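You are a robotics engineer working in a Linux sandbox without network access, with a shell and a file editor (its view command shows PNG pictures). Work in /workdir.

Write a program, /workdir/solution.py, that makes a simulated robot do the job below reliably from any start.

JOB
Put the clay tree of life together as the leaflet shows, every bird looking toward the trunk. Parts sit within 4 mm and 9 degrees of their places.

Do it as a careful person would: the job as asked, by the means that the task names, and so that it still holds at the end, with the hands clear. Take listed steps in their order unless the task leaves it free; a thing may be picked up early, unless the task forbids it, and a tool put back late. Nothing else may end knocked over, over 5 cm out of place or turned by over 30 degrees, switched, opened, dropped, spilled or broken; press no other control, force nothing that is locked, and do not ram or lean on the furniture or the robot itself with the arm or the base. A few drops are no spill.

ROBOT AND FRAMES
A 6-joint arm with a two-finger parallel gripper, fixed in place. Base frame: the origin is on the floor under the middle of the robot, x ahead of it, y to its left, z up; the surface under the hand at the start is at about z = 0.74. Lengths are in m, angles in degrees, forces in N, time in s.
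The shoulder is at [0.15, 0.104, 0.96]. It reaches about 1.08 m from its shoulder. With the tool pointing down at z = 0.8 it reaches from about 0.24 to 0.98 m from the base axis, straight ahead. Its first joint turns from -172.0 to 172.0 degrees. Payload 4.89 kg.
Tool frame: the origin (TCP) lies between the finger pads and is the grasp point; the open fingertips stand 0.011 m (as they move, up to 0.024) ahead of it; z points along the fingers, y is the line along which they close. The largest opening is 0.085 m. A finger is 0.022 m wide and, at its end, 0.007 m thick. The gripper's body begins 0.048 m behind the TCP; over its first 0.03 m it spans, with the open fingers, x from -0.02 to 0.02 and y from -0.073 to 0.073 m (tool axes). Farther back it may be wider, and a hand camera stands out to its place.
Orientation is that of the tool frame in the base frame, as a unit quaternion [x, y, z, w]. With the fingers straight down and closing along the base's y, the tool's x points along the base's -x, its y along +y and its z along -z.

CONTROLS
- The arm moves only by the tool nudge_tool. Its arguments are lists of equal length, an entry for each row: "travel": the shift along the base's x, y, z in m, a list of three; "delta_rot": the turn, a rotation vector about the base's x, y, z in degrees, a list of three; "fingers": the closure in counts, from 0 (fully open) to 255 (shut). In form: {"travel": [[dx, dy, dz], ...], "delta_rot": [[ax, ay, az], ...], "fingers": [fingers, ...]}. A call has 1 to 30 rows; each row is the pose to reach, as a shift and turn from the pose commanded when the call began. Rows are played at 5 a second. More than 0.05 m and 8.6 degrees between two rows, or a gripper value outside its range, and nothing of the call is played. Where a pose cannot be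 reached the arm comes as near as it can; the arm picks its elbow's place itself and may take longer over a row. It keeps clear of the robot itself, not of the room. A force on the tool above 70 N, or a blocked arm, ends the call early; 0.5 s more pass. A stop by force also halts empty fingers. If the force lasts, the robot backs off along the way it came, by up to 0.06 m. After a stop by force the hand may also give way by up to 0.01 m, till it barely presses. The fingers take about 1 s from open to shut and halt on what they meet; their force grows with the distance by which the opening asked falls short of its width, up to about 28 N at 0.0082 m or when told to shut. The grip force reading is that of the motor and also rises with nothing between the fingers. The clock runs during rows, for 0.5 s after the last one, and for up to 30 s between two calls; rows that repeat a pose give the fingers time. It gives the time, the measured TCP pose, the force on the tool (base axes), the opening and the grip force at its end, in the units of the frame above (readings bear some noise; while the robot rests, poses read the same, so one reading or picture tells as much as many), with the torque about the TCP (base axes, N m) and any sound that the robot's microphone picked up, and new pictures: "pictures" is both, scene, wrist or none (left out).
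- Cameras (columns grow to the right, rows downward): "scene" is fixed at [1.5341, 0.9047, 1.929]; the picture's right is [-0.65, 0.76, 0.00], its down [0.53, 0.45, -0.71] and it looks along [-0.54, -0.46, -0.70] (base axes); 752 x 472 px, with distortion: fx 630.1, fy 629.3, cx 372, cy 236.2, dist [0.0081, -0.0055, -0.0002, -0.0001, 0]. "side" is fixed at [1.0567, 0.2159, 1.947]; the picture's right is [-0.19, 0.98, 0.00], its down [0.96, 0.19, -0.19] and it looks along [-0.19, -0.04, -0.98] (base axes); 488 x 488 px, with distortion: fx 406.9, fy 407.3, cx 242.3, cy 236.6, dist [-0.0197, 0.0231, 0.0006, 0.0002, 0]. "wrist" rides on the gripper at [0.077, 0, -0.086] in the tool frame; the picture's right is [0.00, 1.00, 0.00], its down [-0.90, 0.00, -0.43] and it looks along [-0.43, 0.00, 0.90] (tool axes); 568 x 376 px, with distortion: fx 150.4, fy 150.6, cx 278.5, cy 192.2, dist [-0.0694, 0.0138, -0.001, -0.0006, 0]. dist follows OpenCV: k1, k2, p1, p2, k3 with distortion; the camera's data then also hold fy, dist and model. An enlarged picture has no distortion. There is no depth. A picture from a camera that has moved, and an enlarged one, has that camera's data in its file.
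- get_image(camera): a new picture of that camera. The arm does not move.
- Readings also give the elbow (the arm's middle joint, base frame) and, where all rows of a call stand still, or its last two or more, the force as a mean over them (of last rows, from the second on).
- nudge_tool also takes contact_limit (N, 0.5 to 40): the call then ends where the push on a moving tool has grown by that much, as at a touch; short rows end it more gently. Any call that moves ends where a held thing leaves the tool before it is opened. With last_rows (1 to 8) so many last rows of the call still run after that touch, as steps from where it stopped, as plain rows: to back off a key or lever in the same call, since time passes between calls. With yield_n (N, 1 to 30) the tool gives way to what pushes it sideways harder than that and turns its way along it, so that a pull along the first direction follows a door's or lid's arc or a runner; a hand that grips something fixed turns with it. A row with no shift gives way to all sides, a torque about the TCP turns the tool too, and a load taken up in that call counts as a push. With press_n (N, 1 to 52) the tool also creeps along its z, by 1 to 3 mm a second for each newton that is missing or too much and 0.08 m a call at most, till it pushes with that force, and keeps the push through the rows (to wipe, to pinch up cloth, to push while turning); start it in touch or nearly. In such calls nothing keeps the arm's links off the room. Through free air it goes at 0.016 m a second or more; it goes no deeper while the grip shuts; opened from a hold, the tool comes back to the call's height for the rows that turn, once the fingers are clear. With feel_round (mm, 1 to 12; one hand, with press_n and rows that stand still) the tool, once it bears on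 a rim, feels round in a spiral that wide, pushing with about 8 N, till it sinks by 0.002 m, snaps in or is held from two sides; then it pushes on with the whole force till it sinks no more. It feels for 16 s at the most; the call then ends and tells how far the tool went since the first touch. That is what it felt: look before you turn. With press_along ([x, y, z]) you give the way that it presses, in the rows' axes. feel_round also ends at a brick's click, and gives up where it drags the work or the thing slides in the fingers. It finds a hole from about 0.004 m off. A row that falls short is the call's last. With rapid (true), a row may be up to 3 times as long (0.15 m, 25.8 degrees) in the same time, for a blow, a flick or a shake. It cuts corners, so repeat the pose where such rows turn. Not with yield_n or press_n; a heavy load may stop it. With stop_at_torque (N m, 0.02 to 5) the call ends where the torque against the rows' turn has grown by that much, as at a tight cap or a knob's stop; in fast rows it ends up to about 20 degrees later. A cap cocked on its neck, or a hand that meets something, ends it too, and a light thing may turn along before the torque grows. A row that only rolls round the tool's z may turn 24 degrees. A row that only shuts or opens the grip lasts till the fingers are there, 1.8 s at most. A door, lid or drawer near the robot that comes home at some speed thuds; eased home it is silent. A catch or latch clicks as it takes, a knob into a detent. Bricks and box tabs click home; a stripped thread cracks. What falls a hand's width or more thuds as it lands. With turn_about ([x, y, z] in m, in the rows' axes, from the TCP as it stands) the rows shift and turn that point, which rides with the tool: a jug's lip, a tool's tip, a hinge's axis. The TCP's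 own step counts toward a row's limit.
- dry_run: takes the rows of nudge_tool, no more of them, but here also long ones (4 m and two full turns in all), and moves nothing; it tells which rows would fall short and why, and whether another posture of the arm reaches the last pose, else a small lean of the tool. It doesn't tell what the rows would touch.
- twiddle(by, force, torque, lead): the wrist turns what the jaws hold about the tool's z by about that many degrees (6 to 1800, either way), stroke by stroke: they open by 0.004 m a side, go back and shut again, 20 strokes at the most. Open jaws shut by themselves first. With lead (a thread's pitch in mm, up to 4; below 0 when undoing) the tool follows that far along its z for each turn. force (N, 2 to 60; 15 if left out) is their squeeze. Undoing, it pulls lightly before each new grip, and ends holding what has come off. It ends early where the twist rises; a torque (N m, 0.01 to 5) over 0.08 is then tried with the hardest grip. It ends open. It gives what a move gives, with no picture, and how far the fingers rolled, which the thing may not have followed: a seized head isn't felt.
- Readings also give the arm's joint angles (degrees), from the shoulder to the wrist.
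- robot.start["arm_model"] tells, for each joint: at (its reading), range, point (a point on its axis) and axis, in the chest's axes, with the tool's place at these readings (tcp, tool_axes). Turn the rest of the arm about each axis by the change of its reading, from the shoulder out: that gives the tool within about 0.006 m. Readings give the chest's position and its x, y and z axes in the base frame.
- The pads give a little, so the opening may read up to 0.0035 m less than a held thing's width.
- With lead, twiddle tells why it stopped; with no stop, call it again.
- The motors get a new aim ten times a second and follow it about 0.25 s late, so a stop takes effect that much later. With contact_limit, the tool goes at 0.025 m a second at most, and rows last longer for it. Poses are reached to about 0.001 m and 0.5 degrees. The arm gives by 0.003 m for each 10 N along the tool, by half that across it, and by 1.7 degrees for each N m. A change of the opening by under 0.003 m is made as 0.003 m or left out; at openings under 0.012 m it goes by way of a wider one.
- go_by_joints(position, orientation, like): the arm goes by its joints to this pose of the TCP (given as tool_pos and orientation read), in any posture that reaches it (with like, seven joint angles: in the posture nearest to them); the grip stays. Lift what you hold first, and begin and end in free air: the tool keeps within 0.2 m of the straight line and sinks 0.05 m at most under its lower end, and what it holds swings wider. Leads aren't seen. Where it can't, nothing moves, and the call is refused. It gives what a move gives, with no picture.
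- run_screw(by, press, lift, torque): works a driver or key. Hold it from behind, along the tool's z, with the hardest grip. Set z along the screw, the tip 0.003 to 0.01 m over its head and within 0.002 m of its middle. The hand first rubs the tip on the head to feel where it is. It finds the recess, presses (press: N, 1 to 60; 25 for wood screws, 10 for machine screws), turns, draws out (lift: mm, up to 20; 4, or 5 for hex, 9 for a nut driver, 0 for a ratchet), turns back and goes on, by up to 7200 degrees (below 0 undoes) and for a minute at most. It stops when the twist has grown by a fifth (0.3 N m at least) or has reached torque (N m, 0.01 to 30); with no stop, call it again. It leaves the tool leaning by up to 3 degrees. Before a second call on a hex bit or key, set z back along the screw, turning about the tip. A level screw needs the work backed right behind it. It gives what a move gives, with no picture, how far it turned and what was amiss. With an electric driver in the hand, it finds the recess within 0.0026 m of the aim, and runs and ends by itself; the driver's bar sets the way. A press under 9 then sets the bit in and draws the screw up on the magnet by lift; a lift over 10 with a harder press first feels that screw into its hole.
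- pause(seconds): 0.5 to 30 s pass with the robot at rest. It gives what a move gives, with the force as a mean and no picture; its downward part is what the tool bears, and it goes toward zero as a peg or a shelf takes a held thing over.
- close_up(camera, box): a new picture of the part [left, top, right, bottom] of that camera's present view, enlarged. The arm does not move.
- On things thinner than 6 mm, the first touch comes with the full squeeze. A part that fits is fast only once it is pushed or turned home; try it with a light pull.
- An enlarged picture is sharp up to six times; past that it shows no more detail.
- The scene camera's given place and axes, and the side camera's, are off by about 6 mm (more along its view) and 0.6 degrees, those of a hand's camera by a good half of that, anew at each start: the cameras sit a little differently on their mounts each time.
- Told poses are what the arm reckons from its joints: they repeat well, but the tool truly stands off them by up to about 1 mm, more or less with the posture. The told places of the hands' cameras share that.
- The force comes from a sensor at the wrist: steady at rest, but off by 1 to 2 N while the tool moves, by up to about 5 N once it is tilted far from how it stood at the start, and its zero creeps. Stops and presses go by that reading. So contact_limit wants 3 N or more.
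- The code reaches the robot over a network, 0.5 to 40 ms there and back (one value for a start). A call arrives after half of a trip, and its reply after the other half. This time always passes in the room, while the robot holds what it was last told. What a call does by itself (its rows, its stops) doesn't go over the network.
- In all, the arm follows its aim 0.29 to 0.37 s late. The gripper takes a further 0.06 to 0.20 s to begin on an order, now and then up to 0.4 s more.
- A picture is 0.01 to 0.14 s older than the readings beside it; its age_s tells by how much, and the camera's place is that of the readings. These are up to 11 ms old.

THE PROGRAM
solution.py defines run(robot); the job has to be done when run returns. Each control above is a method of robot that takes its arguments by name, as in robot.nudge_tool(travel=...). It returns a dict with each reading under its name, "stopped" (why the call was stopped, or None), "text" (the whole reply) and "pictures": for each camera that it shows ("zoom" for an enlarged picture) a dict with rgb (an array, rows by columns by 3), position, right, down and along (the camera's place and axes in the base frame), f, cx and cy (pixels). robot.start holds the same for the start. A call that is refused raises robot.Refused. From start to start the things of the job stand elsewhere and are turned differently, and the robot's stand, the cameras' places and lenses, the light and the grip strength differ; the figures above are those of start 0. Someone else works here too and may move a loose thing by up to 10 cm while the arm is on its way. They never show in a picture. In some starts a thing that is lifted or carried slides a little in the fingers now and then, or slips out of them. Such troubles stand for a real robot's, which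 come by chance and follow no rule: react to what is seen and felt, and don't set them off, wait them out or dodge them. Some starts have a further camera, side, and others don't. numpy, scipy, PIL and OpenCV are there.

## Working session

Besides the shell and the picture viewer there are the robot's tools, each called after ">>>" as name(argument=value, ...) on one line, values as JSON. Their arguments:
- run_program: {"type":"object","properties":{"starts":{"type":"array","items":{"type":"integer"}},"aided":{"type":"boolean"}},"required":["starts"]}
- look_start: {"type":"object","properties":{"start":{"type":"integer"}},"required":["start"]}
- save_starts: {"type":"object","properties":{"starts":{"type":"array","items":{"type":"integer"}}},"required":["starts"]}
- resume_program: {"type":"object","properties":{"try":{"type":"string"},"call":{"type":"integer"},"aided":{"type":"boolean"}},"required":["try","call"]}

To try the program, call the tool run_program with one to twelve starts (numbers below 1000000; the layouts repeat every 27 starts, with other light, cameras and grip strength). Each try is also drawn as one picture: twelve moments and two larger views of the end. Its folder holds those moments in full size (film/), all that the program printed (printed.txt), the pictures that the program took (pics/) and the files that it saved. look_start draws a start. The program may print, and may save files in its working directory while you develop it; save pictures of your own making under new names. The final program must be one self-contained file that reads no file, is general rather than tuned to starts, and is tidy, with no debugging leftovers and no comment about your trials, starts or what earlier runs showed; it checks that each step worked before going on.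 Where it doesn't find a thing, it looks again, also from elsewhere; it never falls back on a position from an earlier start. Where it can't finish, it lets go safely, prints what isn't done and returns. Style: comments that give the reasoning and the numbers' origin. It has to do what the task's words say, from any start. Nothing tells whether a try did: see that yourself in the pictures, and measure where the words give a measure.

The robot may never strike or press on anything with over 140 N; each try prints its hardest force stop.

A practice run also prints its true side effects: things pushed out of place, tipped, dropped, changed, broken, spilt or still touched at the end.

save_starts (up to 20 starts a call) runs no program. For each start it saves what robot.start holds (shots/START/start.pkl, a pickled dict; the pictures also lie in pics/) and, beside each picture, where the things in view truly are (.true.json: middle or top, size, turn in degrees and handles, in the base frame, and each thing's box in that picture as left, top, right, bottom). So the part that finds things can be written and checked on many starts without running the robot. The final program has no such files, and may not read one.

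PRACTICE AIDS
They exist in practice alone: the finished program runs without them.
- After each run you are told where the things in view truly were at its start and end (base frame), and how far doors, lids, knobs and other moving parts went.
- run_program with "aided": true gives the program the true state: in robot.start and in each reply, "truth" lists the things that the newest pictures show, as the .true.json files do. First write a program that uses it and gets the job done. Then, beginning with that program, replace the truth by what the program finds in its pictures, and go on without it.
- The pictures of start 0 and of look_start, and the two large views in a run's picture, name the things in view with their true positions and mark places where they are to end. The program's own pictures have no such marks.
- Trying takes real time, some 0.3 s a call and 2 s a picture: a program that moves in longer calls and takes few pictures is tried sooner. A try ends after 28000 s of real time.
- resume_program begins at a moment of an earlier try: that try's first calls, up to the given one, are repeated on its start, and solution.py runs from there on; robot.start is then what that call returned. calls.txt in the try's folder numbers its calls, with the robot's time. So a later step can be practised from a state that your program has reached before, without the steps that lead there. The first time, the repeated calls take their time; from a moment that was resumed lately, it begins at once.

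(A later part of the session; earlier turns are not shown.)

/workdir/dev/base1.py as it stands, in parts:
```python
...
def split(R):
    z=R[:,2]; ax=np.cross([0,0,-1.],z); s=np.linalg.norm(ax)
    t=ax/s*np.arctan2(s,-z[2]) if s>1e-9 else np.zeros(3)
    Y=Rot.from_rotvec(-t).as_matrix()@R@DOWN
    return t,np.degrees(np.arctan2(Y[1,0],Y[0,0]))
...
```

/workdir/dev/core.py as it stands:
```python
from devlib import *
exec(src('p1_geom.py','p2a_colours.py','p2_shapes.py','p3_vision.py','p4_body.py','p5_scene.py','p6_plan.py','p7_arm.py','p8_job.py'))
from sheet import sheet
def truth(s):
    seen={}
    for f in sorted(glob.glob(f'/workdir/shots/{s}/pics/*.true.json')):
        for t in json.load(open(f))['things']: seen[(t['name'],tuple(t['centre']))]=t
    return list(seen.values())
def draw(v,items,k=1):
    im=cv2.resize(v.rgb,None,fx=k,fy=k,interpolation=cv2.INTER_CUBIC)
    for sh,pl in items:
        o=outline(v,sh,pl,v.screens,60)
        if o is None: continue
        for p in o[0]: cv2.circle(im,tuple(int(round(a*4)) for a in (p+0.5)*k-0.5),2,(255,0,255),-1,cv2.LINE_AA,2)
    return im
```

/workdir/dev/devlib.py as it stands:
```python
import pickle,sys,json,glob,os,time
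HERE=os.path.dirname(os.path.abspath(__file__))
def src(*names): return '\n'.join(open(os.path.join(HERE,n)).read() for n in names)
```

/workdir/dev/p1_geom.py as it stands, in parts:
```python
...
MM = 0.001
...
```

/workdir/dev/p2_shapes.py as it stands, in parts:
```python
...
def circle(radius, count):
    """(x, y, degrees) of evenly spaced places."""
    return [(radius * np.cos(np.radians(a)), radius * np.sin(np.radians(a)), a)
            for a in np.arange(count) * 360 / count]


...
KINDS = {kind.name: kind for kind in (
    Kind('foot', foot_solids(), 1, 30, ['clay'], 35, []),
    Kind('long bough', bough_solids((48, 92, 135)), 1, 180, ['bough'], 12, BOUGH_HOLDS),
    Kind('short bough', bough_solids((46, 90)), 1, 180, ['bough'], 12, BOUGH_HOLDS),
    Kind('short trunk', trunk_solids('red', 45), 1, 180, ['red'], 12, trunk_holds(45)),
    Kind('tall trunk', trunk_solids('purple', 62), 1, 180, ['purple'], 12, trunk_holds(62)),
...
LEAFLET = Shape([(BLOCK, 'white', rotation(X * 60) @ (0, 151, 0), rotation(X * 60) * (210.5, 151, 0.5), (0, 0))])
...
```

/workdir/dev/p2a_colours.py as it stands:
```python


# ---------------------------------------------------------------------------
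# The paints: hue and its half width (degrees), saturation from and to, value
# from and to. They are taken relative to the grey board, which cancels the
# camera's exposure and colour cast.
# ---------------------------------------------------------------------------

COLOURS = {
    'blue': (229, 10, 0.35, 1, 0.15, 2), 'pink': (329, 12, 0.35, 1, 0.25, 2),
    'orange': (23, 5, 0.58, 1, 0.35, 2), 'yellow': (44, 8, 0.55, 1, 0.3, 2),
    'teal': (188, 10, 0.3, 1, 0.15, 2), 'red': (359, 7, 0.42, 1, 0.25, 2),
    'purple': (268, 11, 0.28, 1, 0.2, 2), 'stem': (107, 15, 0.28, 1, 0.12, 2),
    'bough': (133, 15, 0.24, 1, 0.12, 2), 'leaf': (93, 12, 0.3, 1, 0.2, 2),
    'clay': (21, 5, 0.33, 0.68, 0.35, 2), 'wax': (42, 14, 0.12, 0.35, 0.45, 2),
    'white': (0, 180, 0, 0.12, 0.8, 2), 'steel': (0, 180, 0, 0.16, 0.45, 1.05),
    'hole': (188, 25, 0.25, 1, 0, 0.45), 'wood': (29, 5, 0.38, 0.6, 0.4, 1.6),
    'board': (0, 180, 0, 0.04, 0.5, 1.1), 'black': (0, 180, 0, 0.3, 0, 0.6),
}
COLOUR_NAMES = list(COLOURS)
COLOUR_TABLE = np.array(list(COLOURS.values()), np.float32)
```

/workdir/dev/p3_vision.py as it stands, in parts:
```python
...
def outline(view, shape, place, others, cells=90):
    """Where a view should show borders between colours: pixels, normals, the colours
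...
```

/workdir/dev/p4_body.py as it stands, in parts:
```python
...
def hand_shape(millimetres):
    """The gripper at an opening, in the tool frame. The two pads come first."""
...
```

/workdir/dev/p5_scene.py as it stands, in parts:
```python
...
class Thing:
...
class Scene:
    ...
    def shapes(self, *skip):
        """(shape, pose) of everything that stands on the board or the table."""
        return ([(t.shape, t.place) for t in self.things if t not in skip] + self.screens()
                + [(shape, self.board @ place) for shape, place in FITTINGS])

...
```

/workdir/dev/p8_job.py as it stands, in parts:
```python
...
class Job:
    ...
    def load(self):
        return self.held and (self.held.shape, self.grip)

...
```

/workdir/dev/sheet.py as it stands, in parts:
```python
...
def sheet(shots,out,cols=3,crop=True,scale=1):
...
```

```bash
cd /workdir/runs; cut -c1-250 009_start6/log.txt | grep -v fingers | head -150
```

```text
[  36.9] survey v8 corr (1.7,-3.4,1.5)(-0.2,0.0,-0.1) foot (0.6310,0.3042,0.7518) 91.1 long bough(0.554,0.047,0.776)0; short bough(0.642,0.632,0.775)0; short trunk(0.791,0.219,0.783)0; tall trunk(0.738,0.660,0.791)0; sun(0.817,0.405,0.790)0; cup(0.72
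[  36.9] TAKE short trunk at (0.791,0.219,0.783) cost 0.1 az 0 pitch 0 w 34 manner 0
[  67.7]    confirm v9 (-0.2,1.0,-0.0)(-0.0,-0.1,0.7) [1.03, 0.75, 0.7, 0.75] 
[  75.3]    feel from (-0.5,-0.0,89.7) to (-0.2,-0.1,0.4) F(0.0,-0.1,0.5) 
[  84.3]    load v10 (-0.2,-0.5,-0.2)(0.1,0.0,-0.0) 1.00/468 (-0.2,-0.5,-0.2)(0.1,0.0,-0.0) | 1.00/462 (-0.2,-0.5,-0.3)(0.1,0.0,0.0) w 34.1
[  84.3]    seat (0.1,-0.2,-0.1)(-0.1,0.1,-0.0) 1.00/393 tilt (-0.1,-0.1,0.0)
[  93.3]    feel from (0.2,0.2,22.5) to (0.4,0.1,1.2) F(-0.4,-0.2,1.3) stopped in row 30: the force on the tool changed by as much 
[  97.0]    check v11 moved (-0.2,0.8,0.2)(-0.1,-0.1,0.2) off seat (-0.1,0.5,-0.1)(-0.0,-0.1,0.4) 0.99/436
[  97.0] >> Placed the short trunk.
[  97.0] TAKE long bough at (0.554,0.047,0.776) cost 0.1 az 0 pitch 0 w 12 manner 0
[ 100.0]    confirm v12 (0.1,-0.6,-0.1)(0.0,0.0,-0.2) [1.31] 
[ 107.3]    feel from (-0.7,0.1,89.9) to (0.4,-0.1,-0.1) F(0.0,-0.1,1.1) 
[ 115.3]    load v13 (0.4,-0.5,0.2)(0.4,0.0,-0.2) 0.97/364 (0.4,-0.5,0.2)(0.4,0.0,-0.2) | 0.97/372 (0.4,-0.5,0.2)(0.3,0.0,-0.2) w 12.0
[ 115.3]    seat (0.0,-0.3,-0.2)(0.1,0.1,0.8) 0.96/45 tilt (-0.1,0.0,0.0)
[ 124.1]    feel from (0.3,0.1,22.5) to (0.5,-0.0,2.0) F(-0.2,0.4,1.3) stopped in row 30: the force on the tool changed by as much 
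[ 127.8]    check v14 moved (-0.2,0.9,-0.2)(-0.1,-0.1,-0.1) off seat (-0.1,0.4,0.4)(-0.1,-0.2,-0.2) 0.88/469
[ 127.8] >> Placed the long bough.
[ 127.8] TAKE pink flower at (0.789,0.006,0.775) cost 0.1 az 180 pitch 0 w 18 manner 0
[ 134.3]    confirm v15 (0.6,-0.7,-0.3)(0.0,0.0,0.3) [1.38, 0.52, 0.19, 0.49] 
[ 141.8]    feel from (-0.3,0.0,90.2) to (0.0,-0.1,-0.2) F(-0.3,0.0,0.7) 
[ 150.0]    load v16 (0.4,0.3,0.0)(-0.1,0.1,-0.1) 0.88/484 (0.4,0.3,0.0)(-0.1,0.1,-0.1) | 0.88/484 (0.4,0.3,0.0)(-0.1,0.2,-0.1) w 17.5
[ 150.0]    seat (0.2,-0.3,-0.1)(0.1,0.2,0.0) 0.86/278 tilt (-0.1,0.0,0.0)
[ 157.5]    feel from (-0.1,-0.0,17.7) to (0.1,0.1,0.8) F(-0.1,-0.7,3.2) 
[ 161.2]    check v17 moved (-0.2,-0.1,0.9)(0.2,-0.2,0.2) off seat (-0.2,-0.2,0.2)(-0.0,-0.1,0.2) 0.96/541
[ 161.2] >> Placed the pink flower.
[ 161.2] TAKE pink flower at (0.641,0.077,0.774) cost 0.1 az 0 pitch 0 w 18 manner 0
[ 169.1]    confirm v18 (0.1,0.2,0.1)(0.0,-0.0,-0.3) [1.43, 0.49, 0.21, 0.53] 
[ 176.6]    feel from (0.5,0.5,90.1) to (0.6,0.2,-0.0) F(0.2,0.2,0.9) 
[ 184.8]    load v19 (0.6,-0.8,0.4)(0.6,0.1,-0.0) 0.95/491 (0.6,-0.8,0.4)(0.6,0.1,-0.0) | 0.95/485 (0.5,-0.8,0.5)(0.5,0.1,-0.0) w 17.5
[ 184.8]    seat (0.0,-0.2,0.4)(0.1,0.1,0.0) 0.97/279 tilt (0.1,-0.1,0.0)
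[ 192.3]    feel from (0.1,0.3,17.5) to (0.0,0.4,1.4) F(0.2,0.1,2.1) 
[ 196.3]    check v20 moved (-0.4,0.6,0.4)(-0.1,0.2,-0.0) off seat (-0.1,-0.6,0.2)(-0.0,-0.0,-179.8) 0.99/546
[ 196.3] >> Placed the pink flower.
[ 196.3] TAKE blue bird at (0.817,0.163,0.772) cost 0.1 az 0 pitch 0 w 18 manner 0
[ 199.5]    confirm v21 (0.5,0.9,-0.0)(0.1,-0.0,1.3) [1.38, 1.37, 0.08, 0.47, 0.63, 0.39, 0.11, 0.53] 
[ 207.2]    feel from (-0.2,0.3,89.6) to (0.3,0.2,-0.1) F(-0.2,-0.2,0.9) 
[ 214.6]    load v22 (0.2,-0.4,0.2)(-0.1,0.5,0.1) 0.96/412 (0.2,-0.4,0.2)(-0.1,0.5,0.1) | 0.96/412 (0.1,-0.4,0.2)(-0.1,0.5,0.1) w 17.5
[ 214.6]    seat (-0.4,-0.5,0.4)(0.0,0.2,0.2) 0.96/222 tilt (-0.1,-0.0,0.0)
[ 224.2]    feel from (-0.1,-0.3,17.5) to (0.2,0.4,0.7) F(0.2,-0.2,1.7) 
[ 227.9]    check v23 moved (0.1,0.9,0.0)(-0.2,-0.6,-0.5) off seat (0.4,0.8,-0.7)(-0.0,-0.6,-0.3) 0.99/449
[ 227.9] >> Placed the blue bird.
[ 227.9] TAKE blue bird at (0.637,-0.061,0.772) cost 0.2 az 180 pitch 0 w 18 manner 0
[ 235.8]    confirm v24 (0.3,-0.3,-0.3)(-0.0,-0.1,0.7) [1.33, 0.43, 0.16, 0.62, 0.72, 0.6, 0.17, 0.39] 
[ 243.5]    feel from (-0.4,-0.0,90.0) to (0.2,-0.0,-0.2) F(-0.3,-0.1,0.6) 
[ 255.8]    load v25 (0.1,0.2,1.5)(0.0,0.6,-0.2) 0.94/440 (0.1,0.2,1.5)(0.0,0.6,-0.2) | 0.94/443 (0.4,0.2,1.9)(0.0,0.7,-0.1) w 17.5
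[ 255.8]    seat (0.2,0.5,0.5)(0.0,0.3,-0.4) 0.96/286 tilt (0.1,-0.0,0.0)
[ 265.3]    feel from (-0.3,0.2,17.7) to (0.1,0.5,9.9) F(0.0,0.1,0.4) stopped in row 13: the force on the tool changed by as much 
[ 269.1]    load v26 (0.2,-0.0,0.3)(0.0,0.1,0.0) 0.95/441 (0.2,-0.0,0.3)(0.0,0.1,0.0) | 0.95/443 (0.2,-0.0,0.3)(0.0,0.1,0.0) w 17.5
[ 269.1]    seat (0.1,-0.5,-0.0)(0.1,-0.0,0.1) 0.95/276 tilt (0.1,-0.1,0.0)
[ 274.6]    feel from (0.1,-0.1,17.0) to (-0.5,1.1,8.6) F(0.2,0.7,1.6) stopped in row 14: the force on the tool changed by as much 
[ 285.5]    feel from (0.6,-0.1,17.9) to (0.1,0.3,10.4) F(-0.1,1.1,1.4) stopped in row 13: the force on the tool changed by as much 
[ 296.5]    feel from (-0.1,0.2,17.3) to (0.1,0.1,0.3) F(0.0,0.1,1.5) 
[ 300.2]    check v27 moved (0.2,-0.8,0.4)(-0.0,0.2,0.1) off seat (-0.7,-0.3,-0.7)(-0.1,0.2,0.1) 0.98/483
[ 300.2] >> Placed the blue bird.
[ 300.2] TAKE cup at (0.725,0.500,0.766) cost 0.1 az 0 pitch 0 w 28 manner 0
[ 304.2]    confirm v28 (0.2,0.6,0.3)(-0.0,-0.1,1.4) [1.34] 
[ 311.5]    feel from (-0.0,-0.1,89.9) to (-0.0,-0.1,0.0) F(0.0,0.0,0.8) 
[ 320.1]    load v29 (-0.2,-0.5,0.1)(-0.2,-0.2,-1.0) 0.91/491 (-0.2,-0.5,0.1)(-0.2,-0.2,-1.0) | 0.90/492 (-0.2,-0.5,0.1)(-0.3,-0.2,-2.3) w 27.6
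[ 320.1]    seat (-0.1,-0.9,0.4)(0.1,0.1,0.1) 0.98/209 tilt (0.0,-0.1,0.0)
[ 327.6]    feel from (0.1,-0.1,17.4) to (-0.2,0.5,-0.2) F(-0.1,-0.3,0.7) 
[ 331.5]    check v30 moved (-0.0,0.5,0.0)(0.2,-0.6,0.9) off seat (0.4,0.5,-1.7)(-0.1,-0.5,0.8) 0.93/552
[ 331.5] >> Placed the cup.
[ 331.5] TAKE cup at (0.781,0.096,0.767) cost 0.1 az 0 pitch 0 w 28 manner 0
[ 335.2]    confirm v31 (0.7,0.8,-0.2)(-0.0,-0.1,1.1) [1.36] 
[ 342.5]    feel from (0.1,-0.7,89.6) to (0.1,0.2,0.2) F(0.2,0.1,0.3) 
[ 351.1]    load v32 (-0.0,-0.1,-0.4)(-0.1,-0.2,-0.2) 0.92/494 (-0.0,-0.1,-0.4)(-0.1,-0.2,-0.2) | 0.93/494 (0.0,-0.1,-0.4)(-0.1,-0.2,-0.8) w 28.1
[ 351.1]    seat (-0.2,0.2,0.6)(-0.0,0.2,-0.2) 0.95/241 tilt (0.2,-0.1,0.0)
[ 358.8]    feel from (-0.1,0.2,18.1) to (-0.0,0.5,0.3) F(0.4,-0.2,1.1) 
[ 362.6]    check v33 moved (-0.4,0.5,-0.3)(0.3,0.0,-0.0) off seat (-0.1,-0.3,-1.5)(0.1,0.0,-179.7) 0.91/527
[ 362.6] >> Placed the cup.
[ 362.6] TAKE tall trunk at (0.738,0.660,0.791) cost 0.9 az 0 pitch 20 w 34 manner 0
[ 367.0]    confirm v34 (0.4,-0.3,0.2)(-0.0,-0.0,-0.2) [1.1, 0.71, 0.71, 0.69] 
[ 374.5]    feel from (0.3,-0.7,89.5) to (-0.0,-0.4,0.1) F(0.4,-0.8,-1.0) 
[ 383.4]    load v35 (-0.6,-0.3,-0.2)(-0.5,-0.1,-0.0) 0.96/366 (-0.6,-0.3,-0.2)(-0.5,-0.1,-0.0) | 0.95/371 (-0.6,-0.3,-0.2)(-0.5,-0.1,0.1) w 34.1
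[ 383.4]    seat (0.3,-0.3,-0.3)(0.0,0.6,-0.0) 0.89/46 tilt (-0.4,-0.1,0.0)
[ 392.4]    feel from (-0.2,0.1,22.8) to (0.2,-0.4,1.2) F(0.7,-0.9,1.3) stopped in row 30: the force on the tool changed by as much 
[ 396.3]    check v36 moved (0.1,0.7,-0.3)(-0.1,-0.4,-0.1) off seat (-0.4,0.4,-0.6)(-0.1,-0.4,-0.2) 0.91/347
[ 396.3] >> Placed the tall trunk.
[ 396.3] TAKE short bough at (0.642,0.632,0.775) cost 0.1 az 0 pitch 0 w 12 manner 0
[ 399.6]    confirm v37 (0.3,-0.1,0.3)(-0.1,-0.1,-0.1) [1.2] 
[ 406.9]    feel from (0.0,-0.2,89.9) to (0.1,0.1,0.3) F(0.6,0.0,1.1) 
[ 415.7]    load v38 (0.1,-0.4,-0.1)(0.1,0.0,-0.0) 0.96/357 (0.1,-0.4,-0.1)(0.1,0.0,-0.0) | 0.97/353 (0.1,-0.4,-0.1)(0.1,-0.0,-0.0) w 12.0
[ 415.7]    seat (0.2,-0.2,-0.1)(0.2,0.0,0.5) 1.00/38 tilt (-0.0,0.0,0.0)
[ 423.3]    feel from (-0.3,0.2,22.1) to (0.3,-0.3,5.1) F(0.1,-0.1,1.0) stopped in row 24: the force on the tool changed by as much 
[ 427.2]    load v39 (-0.4,-0.0,-2.3)(-0.0,0.2,-0.0) 0.95/366 (-0.4,-0.0,-2.3)(-0.0,0.2,-0.0) | 0.94/374 (-0.0,-0.1,-3.1)(-0.1,0.0,-0.0) w 12.0
[ 427.2]    seat (0.2,-0.1,-0.2)(0.2,0.1,-1.8) 0.97/34 tilt (-0.1,0.2,0.0)
[ 435.6]    feel from (0.0,0.4,22.5) to (0.2,-0.1,3.2) F(0.2,0.1,1.2) stopped in row 29: the force on the tool changed by as much 
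[ 439.3]    check v40 moved (-0.0,0.3,-1.0)(-0.4,-0.1,-0.1) off seat (-0.1,0.2,0.8)(-0.3,-0.1,0.2) 0.87/478
[ 439.3] >> Placed the short bough.
[ 439.3] TAKE orange flower at (0.590,0.568,0.774) cost 0.1 az 0 pitch 0 w 18 manner 0
[ 442.6]    confirm v41 (0.5,0.1,0.4)(0.0,-0.0,-0.3) [1.36, 0.41, 0.2, 0.48] 
[ 450.1]    feel from (-0.2,0.1,89.5) to (0.2,-0.3,0.5) F(0.0,0.1,1.1) 
[ 459.2]    load v42 (-0.1,-0.7,0.2)(-0.6,-0.2,0.5) 0.92/494 (-0.1,-0.7,0.2)(-0.6,-0.2,0.5) | 0.93/490 (-0.2,-0.8,0.3)(-0.7,-0.2,0.4) w 18.0
[ 459.2]    seat (-0.1,-0.0,0.1)(0.0,-0.0,-0.0) 0.96/259 tilt (0.0,-0.1,0.0)
[ 466.7]    feel from (-0.1,0.2,17.6) to (0.4,-0.0,0.7) F(0.0,-0.7,2.4) 
[ 470.4]    check v43 moved (0.3,0.9,0.8)(-0.2,0.1,-0.0) off seat (0.3,0.6,0.0)(0.0,-0.1,0.1) 0.99/544
[ 470.4] >> Placed the orange flower.
[ 470.4] TAKE orange flower at (0.822,0.324,0.774) cost 0.1 az 0 pitch 0 w 18 manner 0
[ 474.1]    confirm v44 (-0.0,1.3,0.3)(-0.0,0.0,1.0) [1.2, 0.43, 0.18, 0.55] 
[ 481.6]    feel from (-0.3,-0.4,90.6) to (0.3,0.1,-0.0) F(-0.1,0.3,1.1) 
[ 489.6]    load v45 (-0.1,-0.3,-0.1)(0.0,-0.0,-0.0) 0.94/492 (-0.1,-0.3,-0.1)(0.0,-0.0,-0.0) | 0.95/492 (-0.1,-0.3,-0.2)(0.0,0.0,-0.0) w 17.5
[ 489.6]    seat (-0.3,-0.2,0.0)(-0.0,0.0,-0.2) 0.95/340 tilt (0.1,-0.1,0.0)
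[ 497.1]    feel from (0.2,0.0,17.4) to (0.3,0.3,1.1) F(0.2,0.2,2.9) 
[ 501.1]    check v46 moved (-0.2,1.0,0.6)(0.2,-0.1,0.1) off seat (-0.0,-0.6,0.2)(0.1,0.0,179.8) 0.99/550
[ 501.1] >> Placed the orange flower.
[ 501.1] TAKE white bird at (0.539,0.671,0.772) cost 0.1 az 0 pitch 0 w 18 manner 0
[ 504.6]    confirm v47 (-0.0,0.4,0.2)(-0.0,-0.1,-0.4) [1.24, 0.37, 0.3, 0.29, 0.57, 0.38, 0.32, 0.38] 
[ 512.3]    feel from (0.3,-0.5,89.4) to (0.1,0.3,0.1) F(-0.1,0.1,1.1) 
[ 523.6]    load v48 (0.2,-0.3,-0.1)(-0.0,-0.1,0.1) 0.85/408 (0.2,-0.3,-0.1)(-0.0,-0.1,0.1) | 0.86/414 (0.3,-0.3,-0.1)(-0.1,-0.2,0.0) w 18.0
[ 523.6]    seat (-0.4,-0.5,0.8)(0.1,0.5,0.1) 0.97/182 tilt (-0.4,0.0,0.0)
[ 531.1]    feel from (-0.3,-0.0,17.4) to (0.2,0.3,0.1) F(-0.1,0.1,1.2) 
[ 534.9]    check v49 moved (0.2,0.8,0.7)(-0.3,-0.8,-0.1) off seat (0.5,0.8,-0.7)(-0.1,-0.9,0.1) 0.98/453
[ 534.9] >> Placed the white bird.
[ 534.9] TAKE white bird at (0.823,0.502,0.772) cost 0.5 az 0 pitch -10 w 18 manner 0
[ 541.2]    confirm v50 (-1.3,0.2,0.4)(-0.1,-0.1,0.0) [1.26, 0.38, 0.33, 0.39, 0.58, 0.35, 0.23, 0.4] 
[ 549.6]    feel from (0.1,-0.1,102.1) to (0.1,-0.0,0.8) F(0.2,-0.3,-0.3) 
[ 557.9]    load v51 (-0.5,-0.2,0.1)(-0.0,-0.3,0.1) 0.53/385 (-0.5,-0.2,0.1)(-0.0,-0.3,0.1) | 0.49/387 (-1.1,0.0,0.4)(0.5,0.3,0.3) w 18.0
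[ 557.9]    seat (-0.7,0.2,0.7)(0.1,0.5,-0.3) 0.90/183 tilt (0.1,-0.1,0.0)
[ 565.6]    feel from (-0.1,-0.4,17.8) to (-0.3,0.2,0.5) F(0.0,0.9,2.1) 
[ 569.3]    check v52 moved (0.6,0.2,1.2)(-0.1,-0.3,-0.0) off seat (0.4,-0.1,0.2)(-0.1,-0.2,-0.3) 0.93/505
[ 569.3] >> Placed the white bird.
[ 569.3] TAKE sun at (0.817,0.405,0.790) cost 0.1 az 180 pitch 0 w 14 manner 0
[ 573.4]    confirm v53 (0.8,-1.0,0.1)(0.1,-0.1,-0.1) [1.41, 0.42, 0.37, 0.41] 
[ 581.1]    feel from (0.5,-0.1,89.6) to (0.4,0.2,0.3) F(0.0,0.6,0.7) 
[ 589.8]    load v54 (-0.5,0.3,-7.4)(0.3,-0.2,-0.1) 0.25/467 (2.4,0.3,-0.3)(0.7,-0.2,-0.1) | 0.90/452 (-0.5,0.3,-7.4)(0.3,-0.2,-0.1) w 13.9
[ 589.8]    seat (-0.5,-0.3,-0.5)(0.2,-0.0,-0.2) 0.47/179 tilt (0.1,0.2,-0.0)
[ 598.7]    feel from (0.3,0.0,22.7) to (-0.2,0.3,1.0) F(-0.3,0.1,3.0) 
[ 602.5]    check v55 moved (-0.5,-0.2,0.8)(-0.2,0.1,0.0) off seat (-0.1,0.1,0.4)(-0.1,0.1,-0.2) 0.98/581
[ 602.5] >> Placed the sun.
[ 602.5] TAKE candle at (0.755,0.351,0.785) cost 0.4 az 0 pitch 10 w 14 manner 0
[ 609.0]    confirm v56 (-0.2,1.2,0.1)(0.0,-0.0,-2.9) [1.35] 
[ 616.3]    feel from (-0.2,0.2,90.2) to (-0.1,0.3,-0.3) F(0.2,0.4,1.9) 
[ 626.3]    load v57 (0.4,0.1,0.2)(0.1,-0.7,0.9) 0.88/237 (0.4,0.1,0.2)(0.1,-0.7,0.9) | 0.89/230 (-0.1,0.1,1.8)(0.0,-1.3,6.1) w 13.9
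[ 626.3]    seat (-0.4,0.1,0.5)(0.2,0.2,0.1) 0.89/196 tilt (0.3,0.1,-0.0)
[ 634.4]    feel from (0.1,-0.0,19.2) to (-0.3,0.3,0.6) F(-0.4,0.0,1.6) 
[ 638.1]    check v58 moved (0.4,-0.0,-0.1)(-0.2,0.0,-4.8) off seat (-0.1,-0.0,-1.1)(-0.1,0.1,175.6) 0.81/191
[ 638.1] >> Placed the candle.
[ 638.1] TAKE candle at (0.757,0.261,0.785) cost 0.4 az 0 pitch 10 w 14 manner 0
[ 646.4]    confirm v59 (0.2,1.5,0.1)(0.1,-0.0,-0.2) [1.14] 
[ 653.8]    feel from (-0.2,-0.3,90.0) to (0.2,-0.3,-0.1) F(-0.2,0.7,1.6) 
[ 666.8]    load v60 (0.6,-0.5,0.2)(0.2,-0.6,2.2) 0.86/238 (0.6,-0.5,0.2)(0.2,-0.6,2.2) | 0.79/274 (0.9,-0.4,-0.5)(0.5,-0.3,0.3) w 13.9
[ 666.8]    seat (-0.1,-0.2,0.3)(0.0,0.2,-0.9) 0.94/154 tilt (-0.0,-0.0,0.0)
[ 674.8]    feel from (0.2,-0.0,19.6) to (0.3,-0.0,0.2) F(-0.1,0.2,1.1) 
[ 678.8]    check v61 moved (-0.3,0.6,0.1)(-0.1,-0.1,-0.3) off seat (-0.1,0.5,-1.2)(0.1,-0.3,-0.3) 1.00/178
[ 678.8] >> Placed the candle.
[ 678.8] cpu 48.175324178
```

View /workdir/runs/009_start6/film.png

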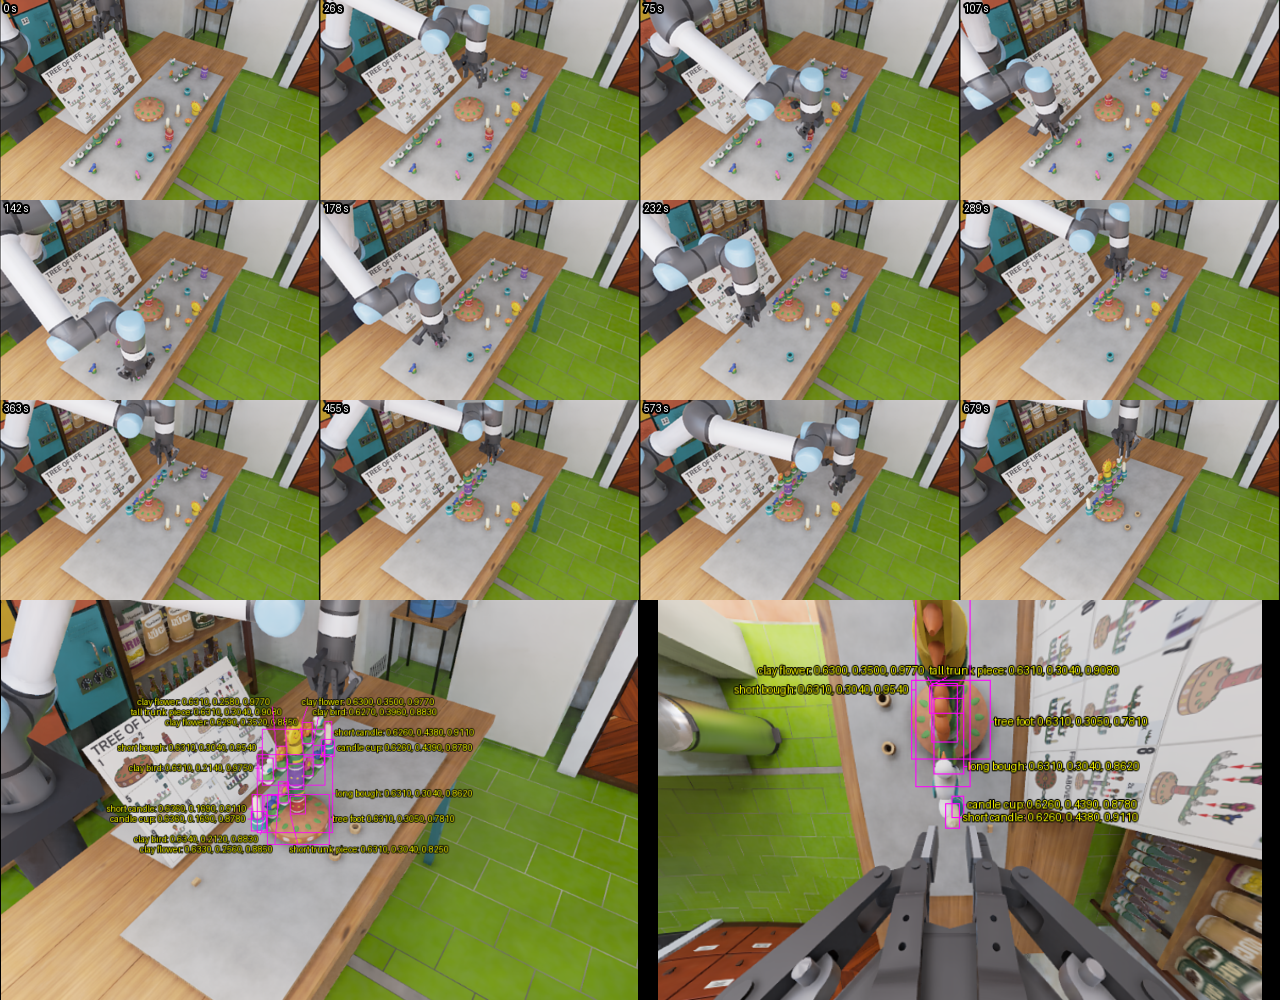

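```bash
cd /workdir/runs; cut -c1-230 009_start1/log.txt | sed -n 1,125p | grep -v "fingers [0-9]* -> [0-9.]* F" | grep -v -E "feel from \(.*,(89|90)\.[0-9]\)"
```

```text
[  35.6] survey v8 corr (-3.1,3.3,3.1)(-0.1,-0.2,-0.0) foot (0.6347,0.1221,0.7516) 89.1 long bough(0.549,-0.132,0.776)0; short bough(0.556,0.348,0.775)0; short trunk(0.679,0.291,0.782)0; tall trunk(0.608,0.376,0.791)0; sun(0.712,0
[  35.6] TAKE short trunk at (0.679,0.291,0.782) cost 0.0 az 255 pitch 0 w 34 manner 0
[  56.7]    confirm v9 (0.1,-0.3,0.1)(-0.0,0.0,-0.1) [1.15, 0.86, 0.8, 0.88] 
[  69.8] >> Looking again: the fingers missed the short trunk.
[  80.7] resurvey v13 long bough(0.549,-0.132,0.776)0; short bough(0.556,0.348,0.775)0; tall trunk(0.608,0.376,0.791)0; sun(0.712,0.405,0.790)0; cup(0.631,-0.001,0.767)0; cup(0.782,-0.132,0.767)0; blue bird(0.791,-0.023,0.772)0; b
[  80.7] TAKE short trunk at (0.605,0.307,0.783) cost 0.0 az 240 pitch 0 w 34 manner 0
[  87.3]    confirm v14 (-0.0,0.1,-0.2)(0.1,0.0,-0.7) [1.07, 0.83, 0.74, 0.81] 
[ 102.0]    load v15 (-0.8,0.2,0.0)(0.1,-0.2,-0.4) 0.86/463 (-0.8,0.2,0.0)(0.1,-0.2,-0.4) | 0.86/460 (-0.9,0.2,0.1)(0.1,-0.1,-0.1) w 33.6
[ 102.0]    seat (0.0,0.0,-0.1)(0.2,-0.0,-0.0) 1.00/401 tilt (0.0,0.2,-0.0)
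[ 107.0]    feel from (0.0,0.3,22.8) to (-0.3,-0.2,16.1) F(-0.2,-0.6,-1.2) stopped in row 11: the force on the tool changed by as much 
[ 110.7]    load v16 (-0.0,0.0,-0.0)(0.0,0.0,0.3) 0.89/463 (-0.0,0.0,-0.0)(0.0,0.0,0.3) | 0.89/466 (-0.0,0.0,-0.0)(0.0,0.0,0.4) w 33.6
[ 110.7]    seat (-0.2,-0.0,0.1)(0.0,0.0,-0.0) 1.00/402 tilt (0.0,0.2,-0.0)
[ 119.5]    feel from (0.1,0.2,22.0) to (-0.0,-0.2,16.4) F(-0.8,0.0,-0.1) stopped in row 10: the force on the tool changed by as much 
[ 123.8]    feel from (-0.0,-0.1,22.7) to (-0.6,0.2,16.6) F(-0.8,0.0,-0.9) stopped in row 11: the force on the tool changed by as much 
[ 134.3]    feel from (-0.1,0.3,22.8) to (-0.5,-0.3,16.0) F(-0.5,-0.8,-1.5) stopped in row 11: the force on the tool changed by as much 
[ 144.4]    feel from (0.3,-0.0,22.9) to (0.1,-0.1,1.3) F(0.1,-0.3,-0.1) stopped in row 30: the force on the tool changed by as much 
[ 148.3]    check v17 moved (-0.2,-0.7,-0.0)(-0.1,0.0,0.5) off seat (0.4,-0.3,-0.3)(-0.1,-0.0,0.7) 0.95/436
[ 148.3] >> Placed the short trunk.
[ 148.3] TAKE long bough at (0.549,-0.132,0.776) cost 0.1 az 180 pitch 0 w 12 manner 0
[ 151.6]    confirm v18 (0.6,-0.1,-0.3)(0.0,0.2,-0.1) [1.26] 
[ 166.8]    load v19 (0.8,0.2,0.0)(0.1,0.1,-0.1) 0.84/354 (0.8,0.2,0.0)(0.1,0.1,-0.1) | 0.87/357 (0.8,0.3,0.1)(0.1,0.1,-0.1) w 12.2
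[ 166.8]    seat (-0.2,0.3,-0.4)(0.1,0.2,0.7) 0.79/43 tilt (-0.2,0.3,0.0)
[ 181.4]    feel from (0.2,-0.2,22.9) to (-0.4,0.4,2.3) F(0.7,-0.4,0.2) stopped in row 29: the force on the tool changed by as much 
[ 185.3]    check v20 moved (-1.1,-0.4,-0.1)(0.1,0.0,-0.1) off seat (-0.6,-0.0,0.7)(0.1,-0.1,-0.2) 0.85/464
[ 185.3] >> Placed the long bough.
[ 185.3] TAKE pink flower at (0.829,0.027,0.774) cost 0.1 az 180 pitch 0 w 18 manner 0
[ 188.1]    confirm v21 (0.5,0.1,-0.2)(0.1,0.0,-1.9) [1.34, 0.39, 0.17, 0.6] 
[ 196.1]    feel from (-0.3,-0.1,101.7) to (0.3,0.2,0.0) F(-0.8,-0.3,-0.8) 
[ 203.6]    load v22 (1.1,0.4,0.1)(0.4,0.1,-0.0) 0.86/490 (1.1,0.4,0.1)(0.4,0.1,-0.0) | 0.87/491 (1.1,0.4,0.2)(0.5,0.1,-0.0) w 17.6
[ 203.6]    seat (-0.0,-0.3,-0.1)(-0.0,-0.0,0.1) 0.94/254 tilt (-0.1,0.3,0.0)
[ 211.2]    feel from (-0.1,-0.2,17.9) to (0.1,-0.4,0.6) F(0.1,0.0,1.8) 
[ 215.1]    check v23 moved (1.2,-0.5,1.3)(0.0,0.1,-0.0) off seat (0.9,-0.7,0.5)(-0.1,-0.1,-0.3) 0.99/547
[ 215.1] >> Placed the pink flower.
[ 215.1] TAKE pink flower at (0.768,-0.207,0.774) cost 0.1 az 0 pitch 0 w 18 manner 0
[ 222.2]    confirm v24 (0.3,0.3,0.2)(0.2,-0.0,-0.4) [1.39, 0.46, 0.19, 0.58] 
[ 238.3]    load v25 (0.6,-1.1,0.2)(0.3,0.0,-0.1) 0.95/511 (0.6,-1.1,0.2)(0.3,0.0,-0.1) | 0.95/509 (0.5,-1.1,0.3)(0.3,0.0,-0.1) w 17.6
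[ 238.3]    seat (-0.3,-0.8,0.3)(0.3,0.1,0.6) 0.97/264 tilt (0.1,0.0,-0.0)
[ 245.7]    feel from (-0.3,-0.1,17.8) to (0.1,0.5,1.1) F(-0.5,0.6,2.4) 
[ 249.5]    check v26 moved (-0.8,1.4,0.5)(0.3,-0.1,0.1) off seat (0.3,-1.2,0.1)(-0.2,-0.1,-179.7) 0.99/549
[ 249.5] >> Placed the pink flower.
[ 249.5] TAKE blue bird at (0.620,-0.220,0.771) cost 0.1 az 0 pitch 0 w 18 manner 0
[ 253.1]    confirm v27 (0.5,0.6,-0.1)(0.1,-0.2,0.4) [1.34, 1.34, 0.07, 0.48, 0.59, 0.48, 0.07, 1.33] 
[ 268.4]    load v28 (0.4,-0.9,0.2)(0.0,0.1,0.0) 0.98/454 (0.4,-0.9,0.2)(0.0,0.1,0.0) | 0.98/456 (0.3,-1.0,0.2)(-0.1,0.1,0.0) w 17.6
[ 268.4]    seat (-0.2,-1.4,0.4)(-0.0,0.1,0.8) 0.96/219 tilt (-0.1,0.0,0.0)
[ 277.8]    feel from (0.3,-0.1,17.6) to (0.4,0.5,-0.1) F(-0.5,0.0,0.0) 
[ 281.7]    check v29 moved (0.3,1.0,0.6)(0.1,-0.7,-0.6) off seat (0.7,0.6,-1.0)(0.1,-0.6,-0.3) 0.99/449
[ 281.7] >> Placed the blue bird.
[ 281.7] TAKE blue bird at (0.791,-0.023,0.772) cost 0.3 az 180 pitch 0 w 18 manner 0
[ 289.4]    confirm v30 (0.3,0.1,-0.2)(0.2,-0.0,0.9) [1.36, 0.84, 0.18, 0.6, 0.69, 0.68, 0.15, 0.41] 
[ 309.2]    load v31 (0.8,1.0,-0.4)(0.2,0.0,-0.1) 0.92/474 (0.8,1.0,-0.4)(0.2,0.0,-0.1) | 0.94/474 (0.8,1.1,-0.4)(0.3,-0.0,-0.1) w 17.9
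[ 309.2]    seat (-0.1,-0.3,0.2)(0.0,0.1,-0.1) 0.91/269 tilt (0.1,0.0,-0.0)
[ 314.6]    feel from (0.1,-0.3,17.2) to (0.4,0.7,9.9) F(-0.6,0.6,0.0) stopped in row 14: the force on the tool changed by as much 
[ 318.3]    load v32 (0.0,0.0,0.0)(0.1,-0.0,-0.0) 0.93/474 (0.0,0.0,0.0)(0.1,-0.0,-0.0) | 0.92/474 (0.0,0.0,0.0)(0.1,-0.0,-0.0) w 17.9
[ 318.3]    seat (0.3,-0.8,0.2)(-0.0,0.1,0.5) 0.94/265 tilt (0.1,0.0,-0.0)
[ 323.1]    feel from (0.0,-0.2,17.3) to (0.0,0.2,11.5) F(-0.3,1.2,1.2) stopped in row 11: the force on the tool changed by as much 
[ 333.5]    feel from (-0.1,-0.4,17.5) to (0.3,0.3,11.1) F(-0.7,1.1,0.3) stopped in row 11: the force on the tool changed by as much 
[ 344.3]    feel from (0.1,-0.2,17.2) to (-0.4,0.3,0.1) F(-0.2,0.2,0.2) 
[ 348.0]    check v33 moved (0.8,-1.3,0.5)(-0.1,0.4,0.0) off seat (-0.2,-1.2,-1.0)(-0.1,0.2,0.0) 0.98/475
[ 348.0] >> Placed the blue bird.
[ 348.0] TAKE cup at (0.782,-0.132,0.767) cost 0.1 az 0 pitch 0 w 28 manner 0
[ 356.2]    confirm v34 (0.5,0.4,-0.2)(0.0,-0.1,0.8) [1.41] 
[ 371.3]    load v35 (0.3,-1.0,-0.2)(0.2,0.1,-1.5) 0.88/513 (0.3,-1.0,-0.2)(0.2,0.1,-1.5) | 0.89/510 (0.3,-1.0,-0.2)(0.1,0.1,-1.6) w 28.2
[ 371.3]    seat (0.0,-1.3,0.6)(0.1,0.1,0.5) 0.97/180 tilt (0.1,0.1,-0.0)
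[ 378.7]    feel from (0.3,-0.3,17.4) to (0.1,0.2,0.3) F(0.4,0.7,-0.3) 
[ 382.5]    check v36 moved (0.1,0.8,-0.2)(-0.2,-0.1,0.9) off seat (0.4,0.8,-1.4)(0.0,-0.3,1.0) 0.92/555
[ 382.5] >> Placed the cup.
[ 382.5] TAKE cup at (0.631,-0.001,0.767) cost 3.5 az 210 pitch 40 w 28 manner 0
[ 395.9]    confirm v37 (0.3,-0.2,-0.3)(0.0,-0.1,-0.1) [1.4] 
[ 404.1]    feel from (-36.2,-49.1,92.1) to (0.3,-0.0,-0.0) F(-0.5,-2.5,1.1) 
[ 413.7]    load v38 (0.6,0.6,0.2)(-0.4,0.2,-0.0) 0.99/476 (0.6,0.6,0.2)(-0.4,0.2,-0.0) | 0.99/488 (0.7,0.6,0.2)(-0.5,0.2,-0.5) w 28.2
[ 413.7]    seat (0.3,0.8,-1.4)(0.1,-0.5,-0.2) 0.86/118 tilt (-0.5,0.0,0.0)
[ 424.6]    feel from (0.2,0.4,17.2) to (-0.4,-0.3,3.3) F(0.7,-2.0,1.4) stopped in row 21: the force on the tool changed by as much 
[ 426.0]    TEXT ['heard: thud']
[ 428.4]    check v39 moved (-0.1,-1.1,0.0)(0.2,-0.0,0.1) off seat (1.0,0.6,1.8)(-0.1,-0.1,150.1) 0.00/424
[ 428.4] >> Looking again: the cup does not sit right.
[ 440.7] resurvey v43 short bough(0.556,0.348,0.775)0; tall trunk(0.608,0.376,0.791)0; sun(0.712,0.405,0.790)0; candle(0.760,0.164,0.785)0; candle(0.759,0.075,0.785)0; orange flower(0.784,0.340,0.774)0; orange flower(0.773,0.411,0
[ 440.7] TAKE tall trunk at (0.608,0.376,0.791) cost 0.1 az 0 pitch 0 w 34 manner 0
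[ 446.7]    confirm v44 (0.2,0.0,0.1)(-0.0,-0.0,-0.4) [1.1, 0.78, 0.78, 0.79] 
[ 462.7]    load v45 (-0.9,-0.6,-0.1)(0.6,0.6,0.2) 0.87/456 (-0.9,-0.6,-0.1)(0.6,0.6,0.2) | 0.88/458 (-0.9,-0.6,-0.2)(0.6,0.7,0.3) w 33.9
[ 462.7]    seat (0.8,0.3,-0.4)(0.5,0.4,-5.2) 0.65/124 tilt (-0.8,0.5,0.0)
[ 471.6]    feel from (-0.0,0.5,22.6) to (-0.3,0.4,1.4) F(-0.3,1.2,0.7) stopped in row 30: the force on the tool changed by as much 
[ 475.4]    check v46 moved (0.6,0.3,-0.6)(-0.0,0.9,-0.5) off seat (-0.2,-0.2,-0.7)(-1.4,0.3,179.5) 0.93/420
[ 475.4] >> Placed the tall trunk.
[ 475.4] TAKE short bough at (0.556,0.348,0.775) cost 0.1 az 0 pitch 0 w 12 manner 0
[ 483.6]    confirm v47 (-0.1,-0.3,-0.1)(-0.0,-0.2,-0.0) [1.13] something has come near the short bough
[ 483.6] >> Looking again: something has come near the short bough.
[ 495.9] resurvey v51 short bough(0.556,0.348,0.775)0; sun(0.712,0.405,0.790)0; candle(0.760,0.164,0.785)0; candle(0.759,0.075,0.785)0; orange flower(0.784,0.340,0.774)0; orange flower(0.773,0.411,0.774)0; white bird(0.531,0.181,0
[ 495.9] TAKE short bough at (0.556,0.348,0.775) cost 0.1 az 0 pitch 0 w 12 manner 0
[ 501.3]    confirm v52 (0.1,0.2,-0.0)(-0.0,-0.0,-0.0) [1.23] something has come near the short bough
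[ 501.3] >> Looking again: something has come near the short bough.
[ 513.5] resurvey v56 short bough(0.556,0.348,0.775)0; sun(0.712,0.405,0.790)0; candle(0.760,0.164,0.785)0; candle(0.759,0.075,0.785)0; orange flower(0.784,0.340,0.774)0; orange flower(0.773,0.411,0.774)0; white bird(0.531,0.181,0
[ 513.5] TAKE short bough at (0.556,0.348,0.775) cost 0.1 az 0 pitch 0 w 12 manner 0
[ 518.9]    confirm v57 (0.2,-0.0,0.1)(0.0,0.0,0.0) [1.21] something has come near the short bough
[ 518.9] >> Looking again: something has come near the short bough.
[ 531.1] resurvey v61 short bough(0.556,0.348,0.775)0; sun(0.712,0.405,0.790)0; candle(0.760,0.164,0.785)0; candle(0.759,0.075,0.785)0; orange flower(0.784,0.340,0.774)0; orange flower(0.773,0.411,0.774)0; white bird(0.531,0.181,0
[ 531.1] TAKE short bough at (0.556,0.348,0.775) cost 0.1 az 0 pitch 0 w 12 manner 0
[ 536.5]    confirm v62 (-0.4,-0.2,0.0)(0.0,0.0,0.0) [1.17] something has come near the short bough
```

```bash
cd /workdir/dev; cat > rv.py <<'EOF'
from core import *
class RV(View):
    def __init__(s,d):
        s.rgb=cv2.imdecode(d['rgb'],1); s.f=d['f']; s.centre=d['centre']; s.told=d['told']; s.camera=d['camera']; s.hand=d['hand']; s.grey=d['grey']
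        s.size=np.array(s.rgb.shape[1::-1]); s.screens=[(hand_shape(round(d['width']/MM)),s.hand)]; s.d=d
    def scene(s):
        sc=Scene(s.d['board']); sc.leaflet=s.d['leaflet']; sc.things=[Thing(KINDS[k],p) for k,p,_ in s.d['things']]
        for t,(_,_,on) in zip(sc.things,s.d['things']): t.slot=True if on else None
        if s.d['held']: s.held=sc.things[s.d['held'][2]]; s.held.place=s.hand@s.d['held'][1]
        return sc
_c={}
def rv(run,n):
    if run not in _c: _c[run]=pickle.load(open(glob.glob(f'/workdir/runs/{run}*')[0]+'/views.pkl','rb'))
    return RV(_c[run]['views'][n])
def over(v,k=1):
    im=cv2.resize(v.rgb,None,fx=k,fy=k,interpolation=cv2.INTER_CUBIC); sc=v.scene(); sh=sc.shapes()
    for i,(s,p) in enumerate(sh):
        if s is LEAFLET: continue
        o=outline(v,s,p,v.screens+sh[:i]+sh[i+1:],60)
        if o is None: continue
        for q in o[0]: cv2.circle(im,tuple(int(round(a*4)) for a in (q+0.5)*k-0.5),2,(255,0,255),-1,cv2.LINE_AA,2)
    return im
if __name__=='__main__':
    L=[]
    for a in sys.argv[2:]:
        run,ns=a.split(':')
        for n in ns.split(','):
            raw=n.endswith('r'); v=rv(run,int(n.rstrip('r'))); L.append(dict(rgb=v.rgb if raw else over(v),name=f'{run} v{n} t={v.d["t"]:.0f}'))
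    sheet(L,'/tmp/m.png',int(sys.argv[1]),crop=False)
EOF
export OMP_NUM_THREADS=1; python rv.py 3 009_start6:13,25,51,54,57,0
```

```text
(no output)
```

View /tmp/m.png

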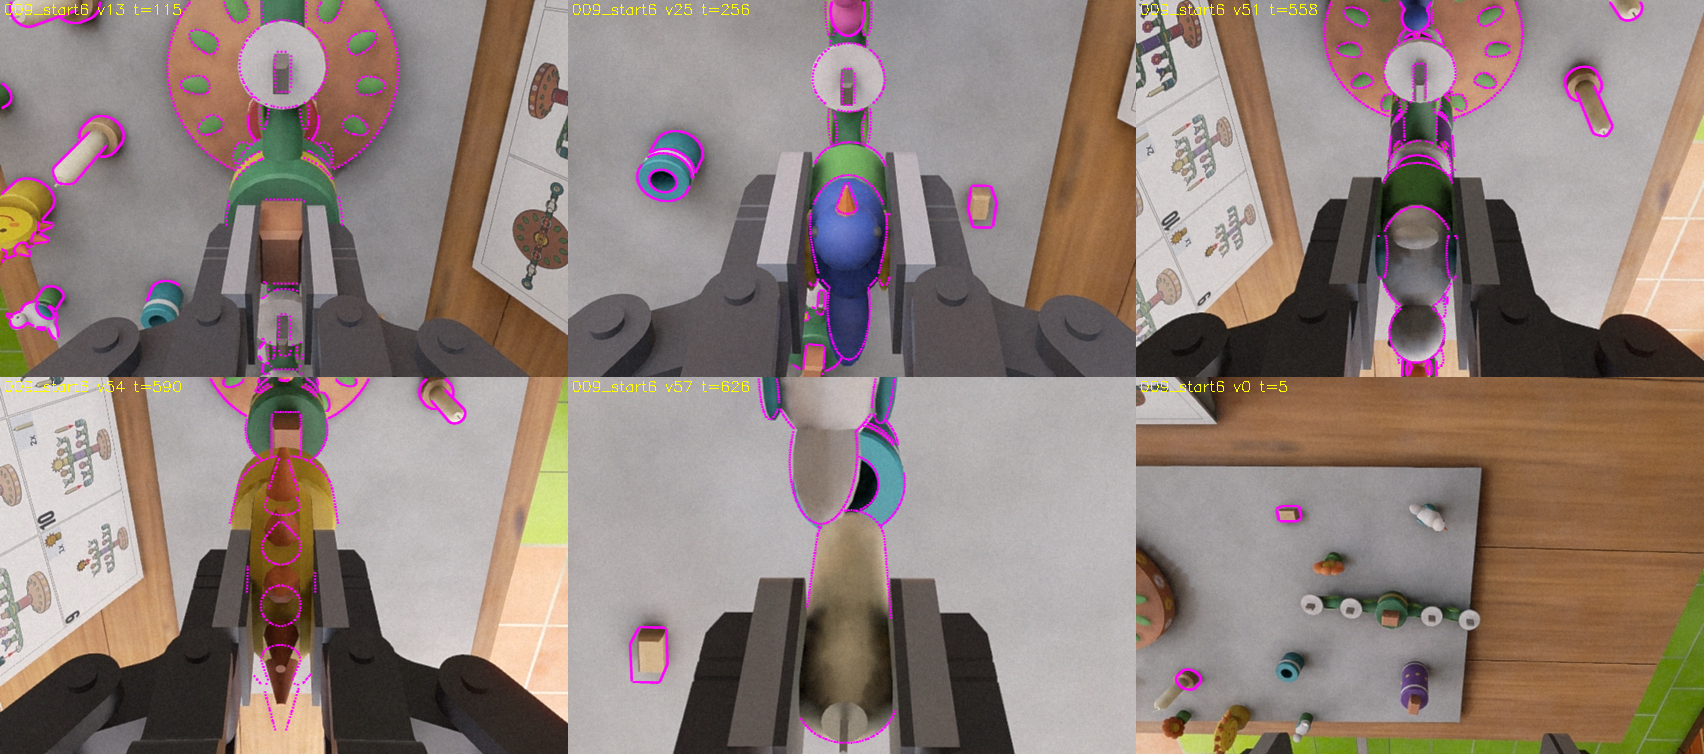

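```bash
cd /workdir/dev; export OMP_NUM_THREADS=1; python rv.py 3 009_start1:35,36,38,39,45,47
```

```text
(no output)
```

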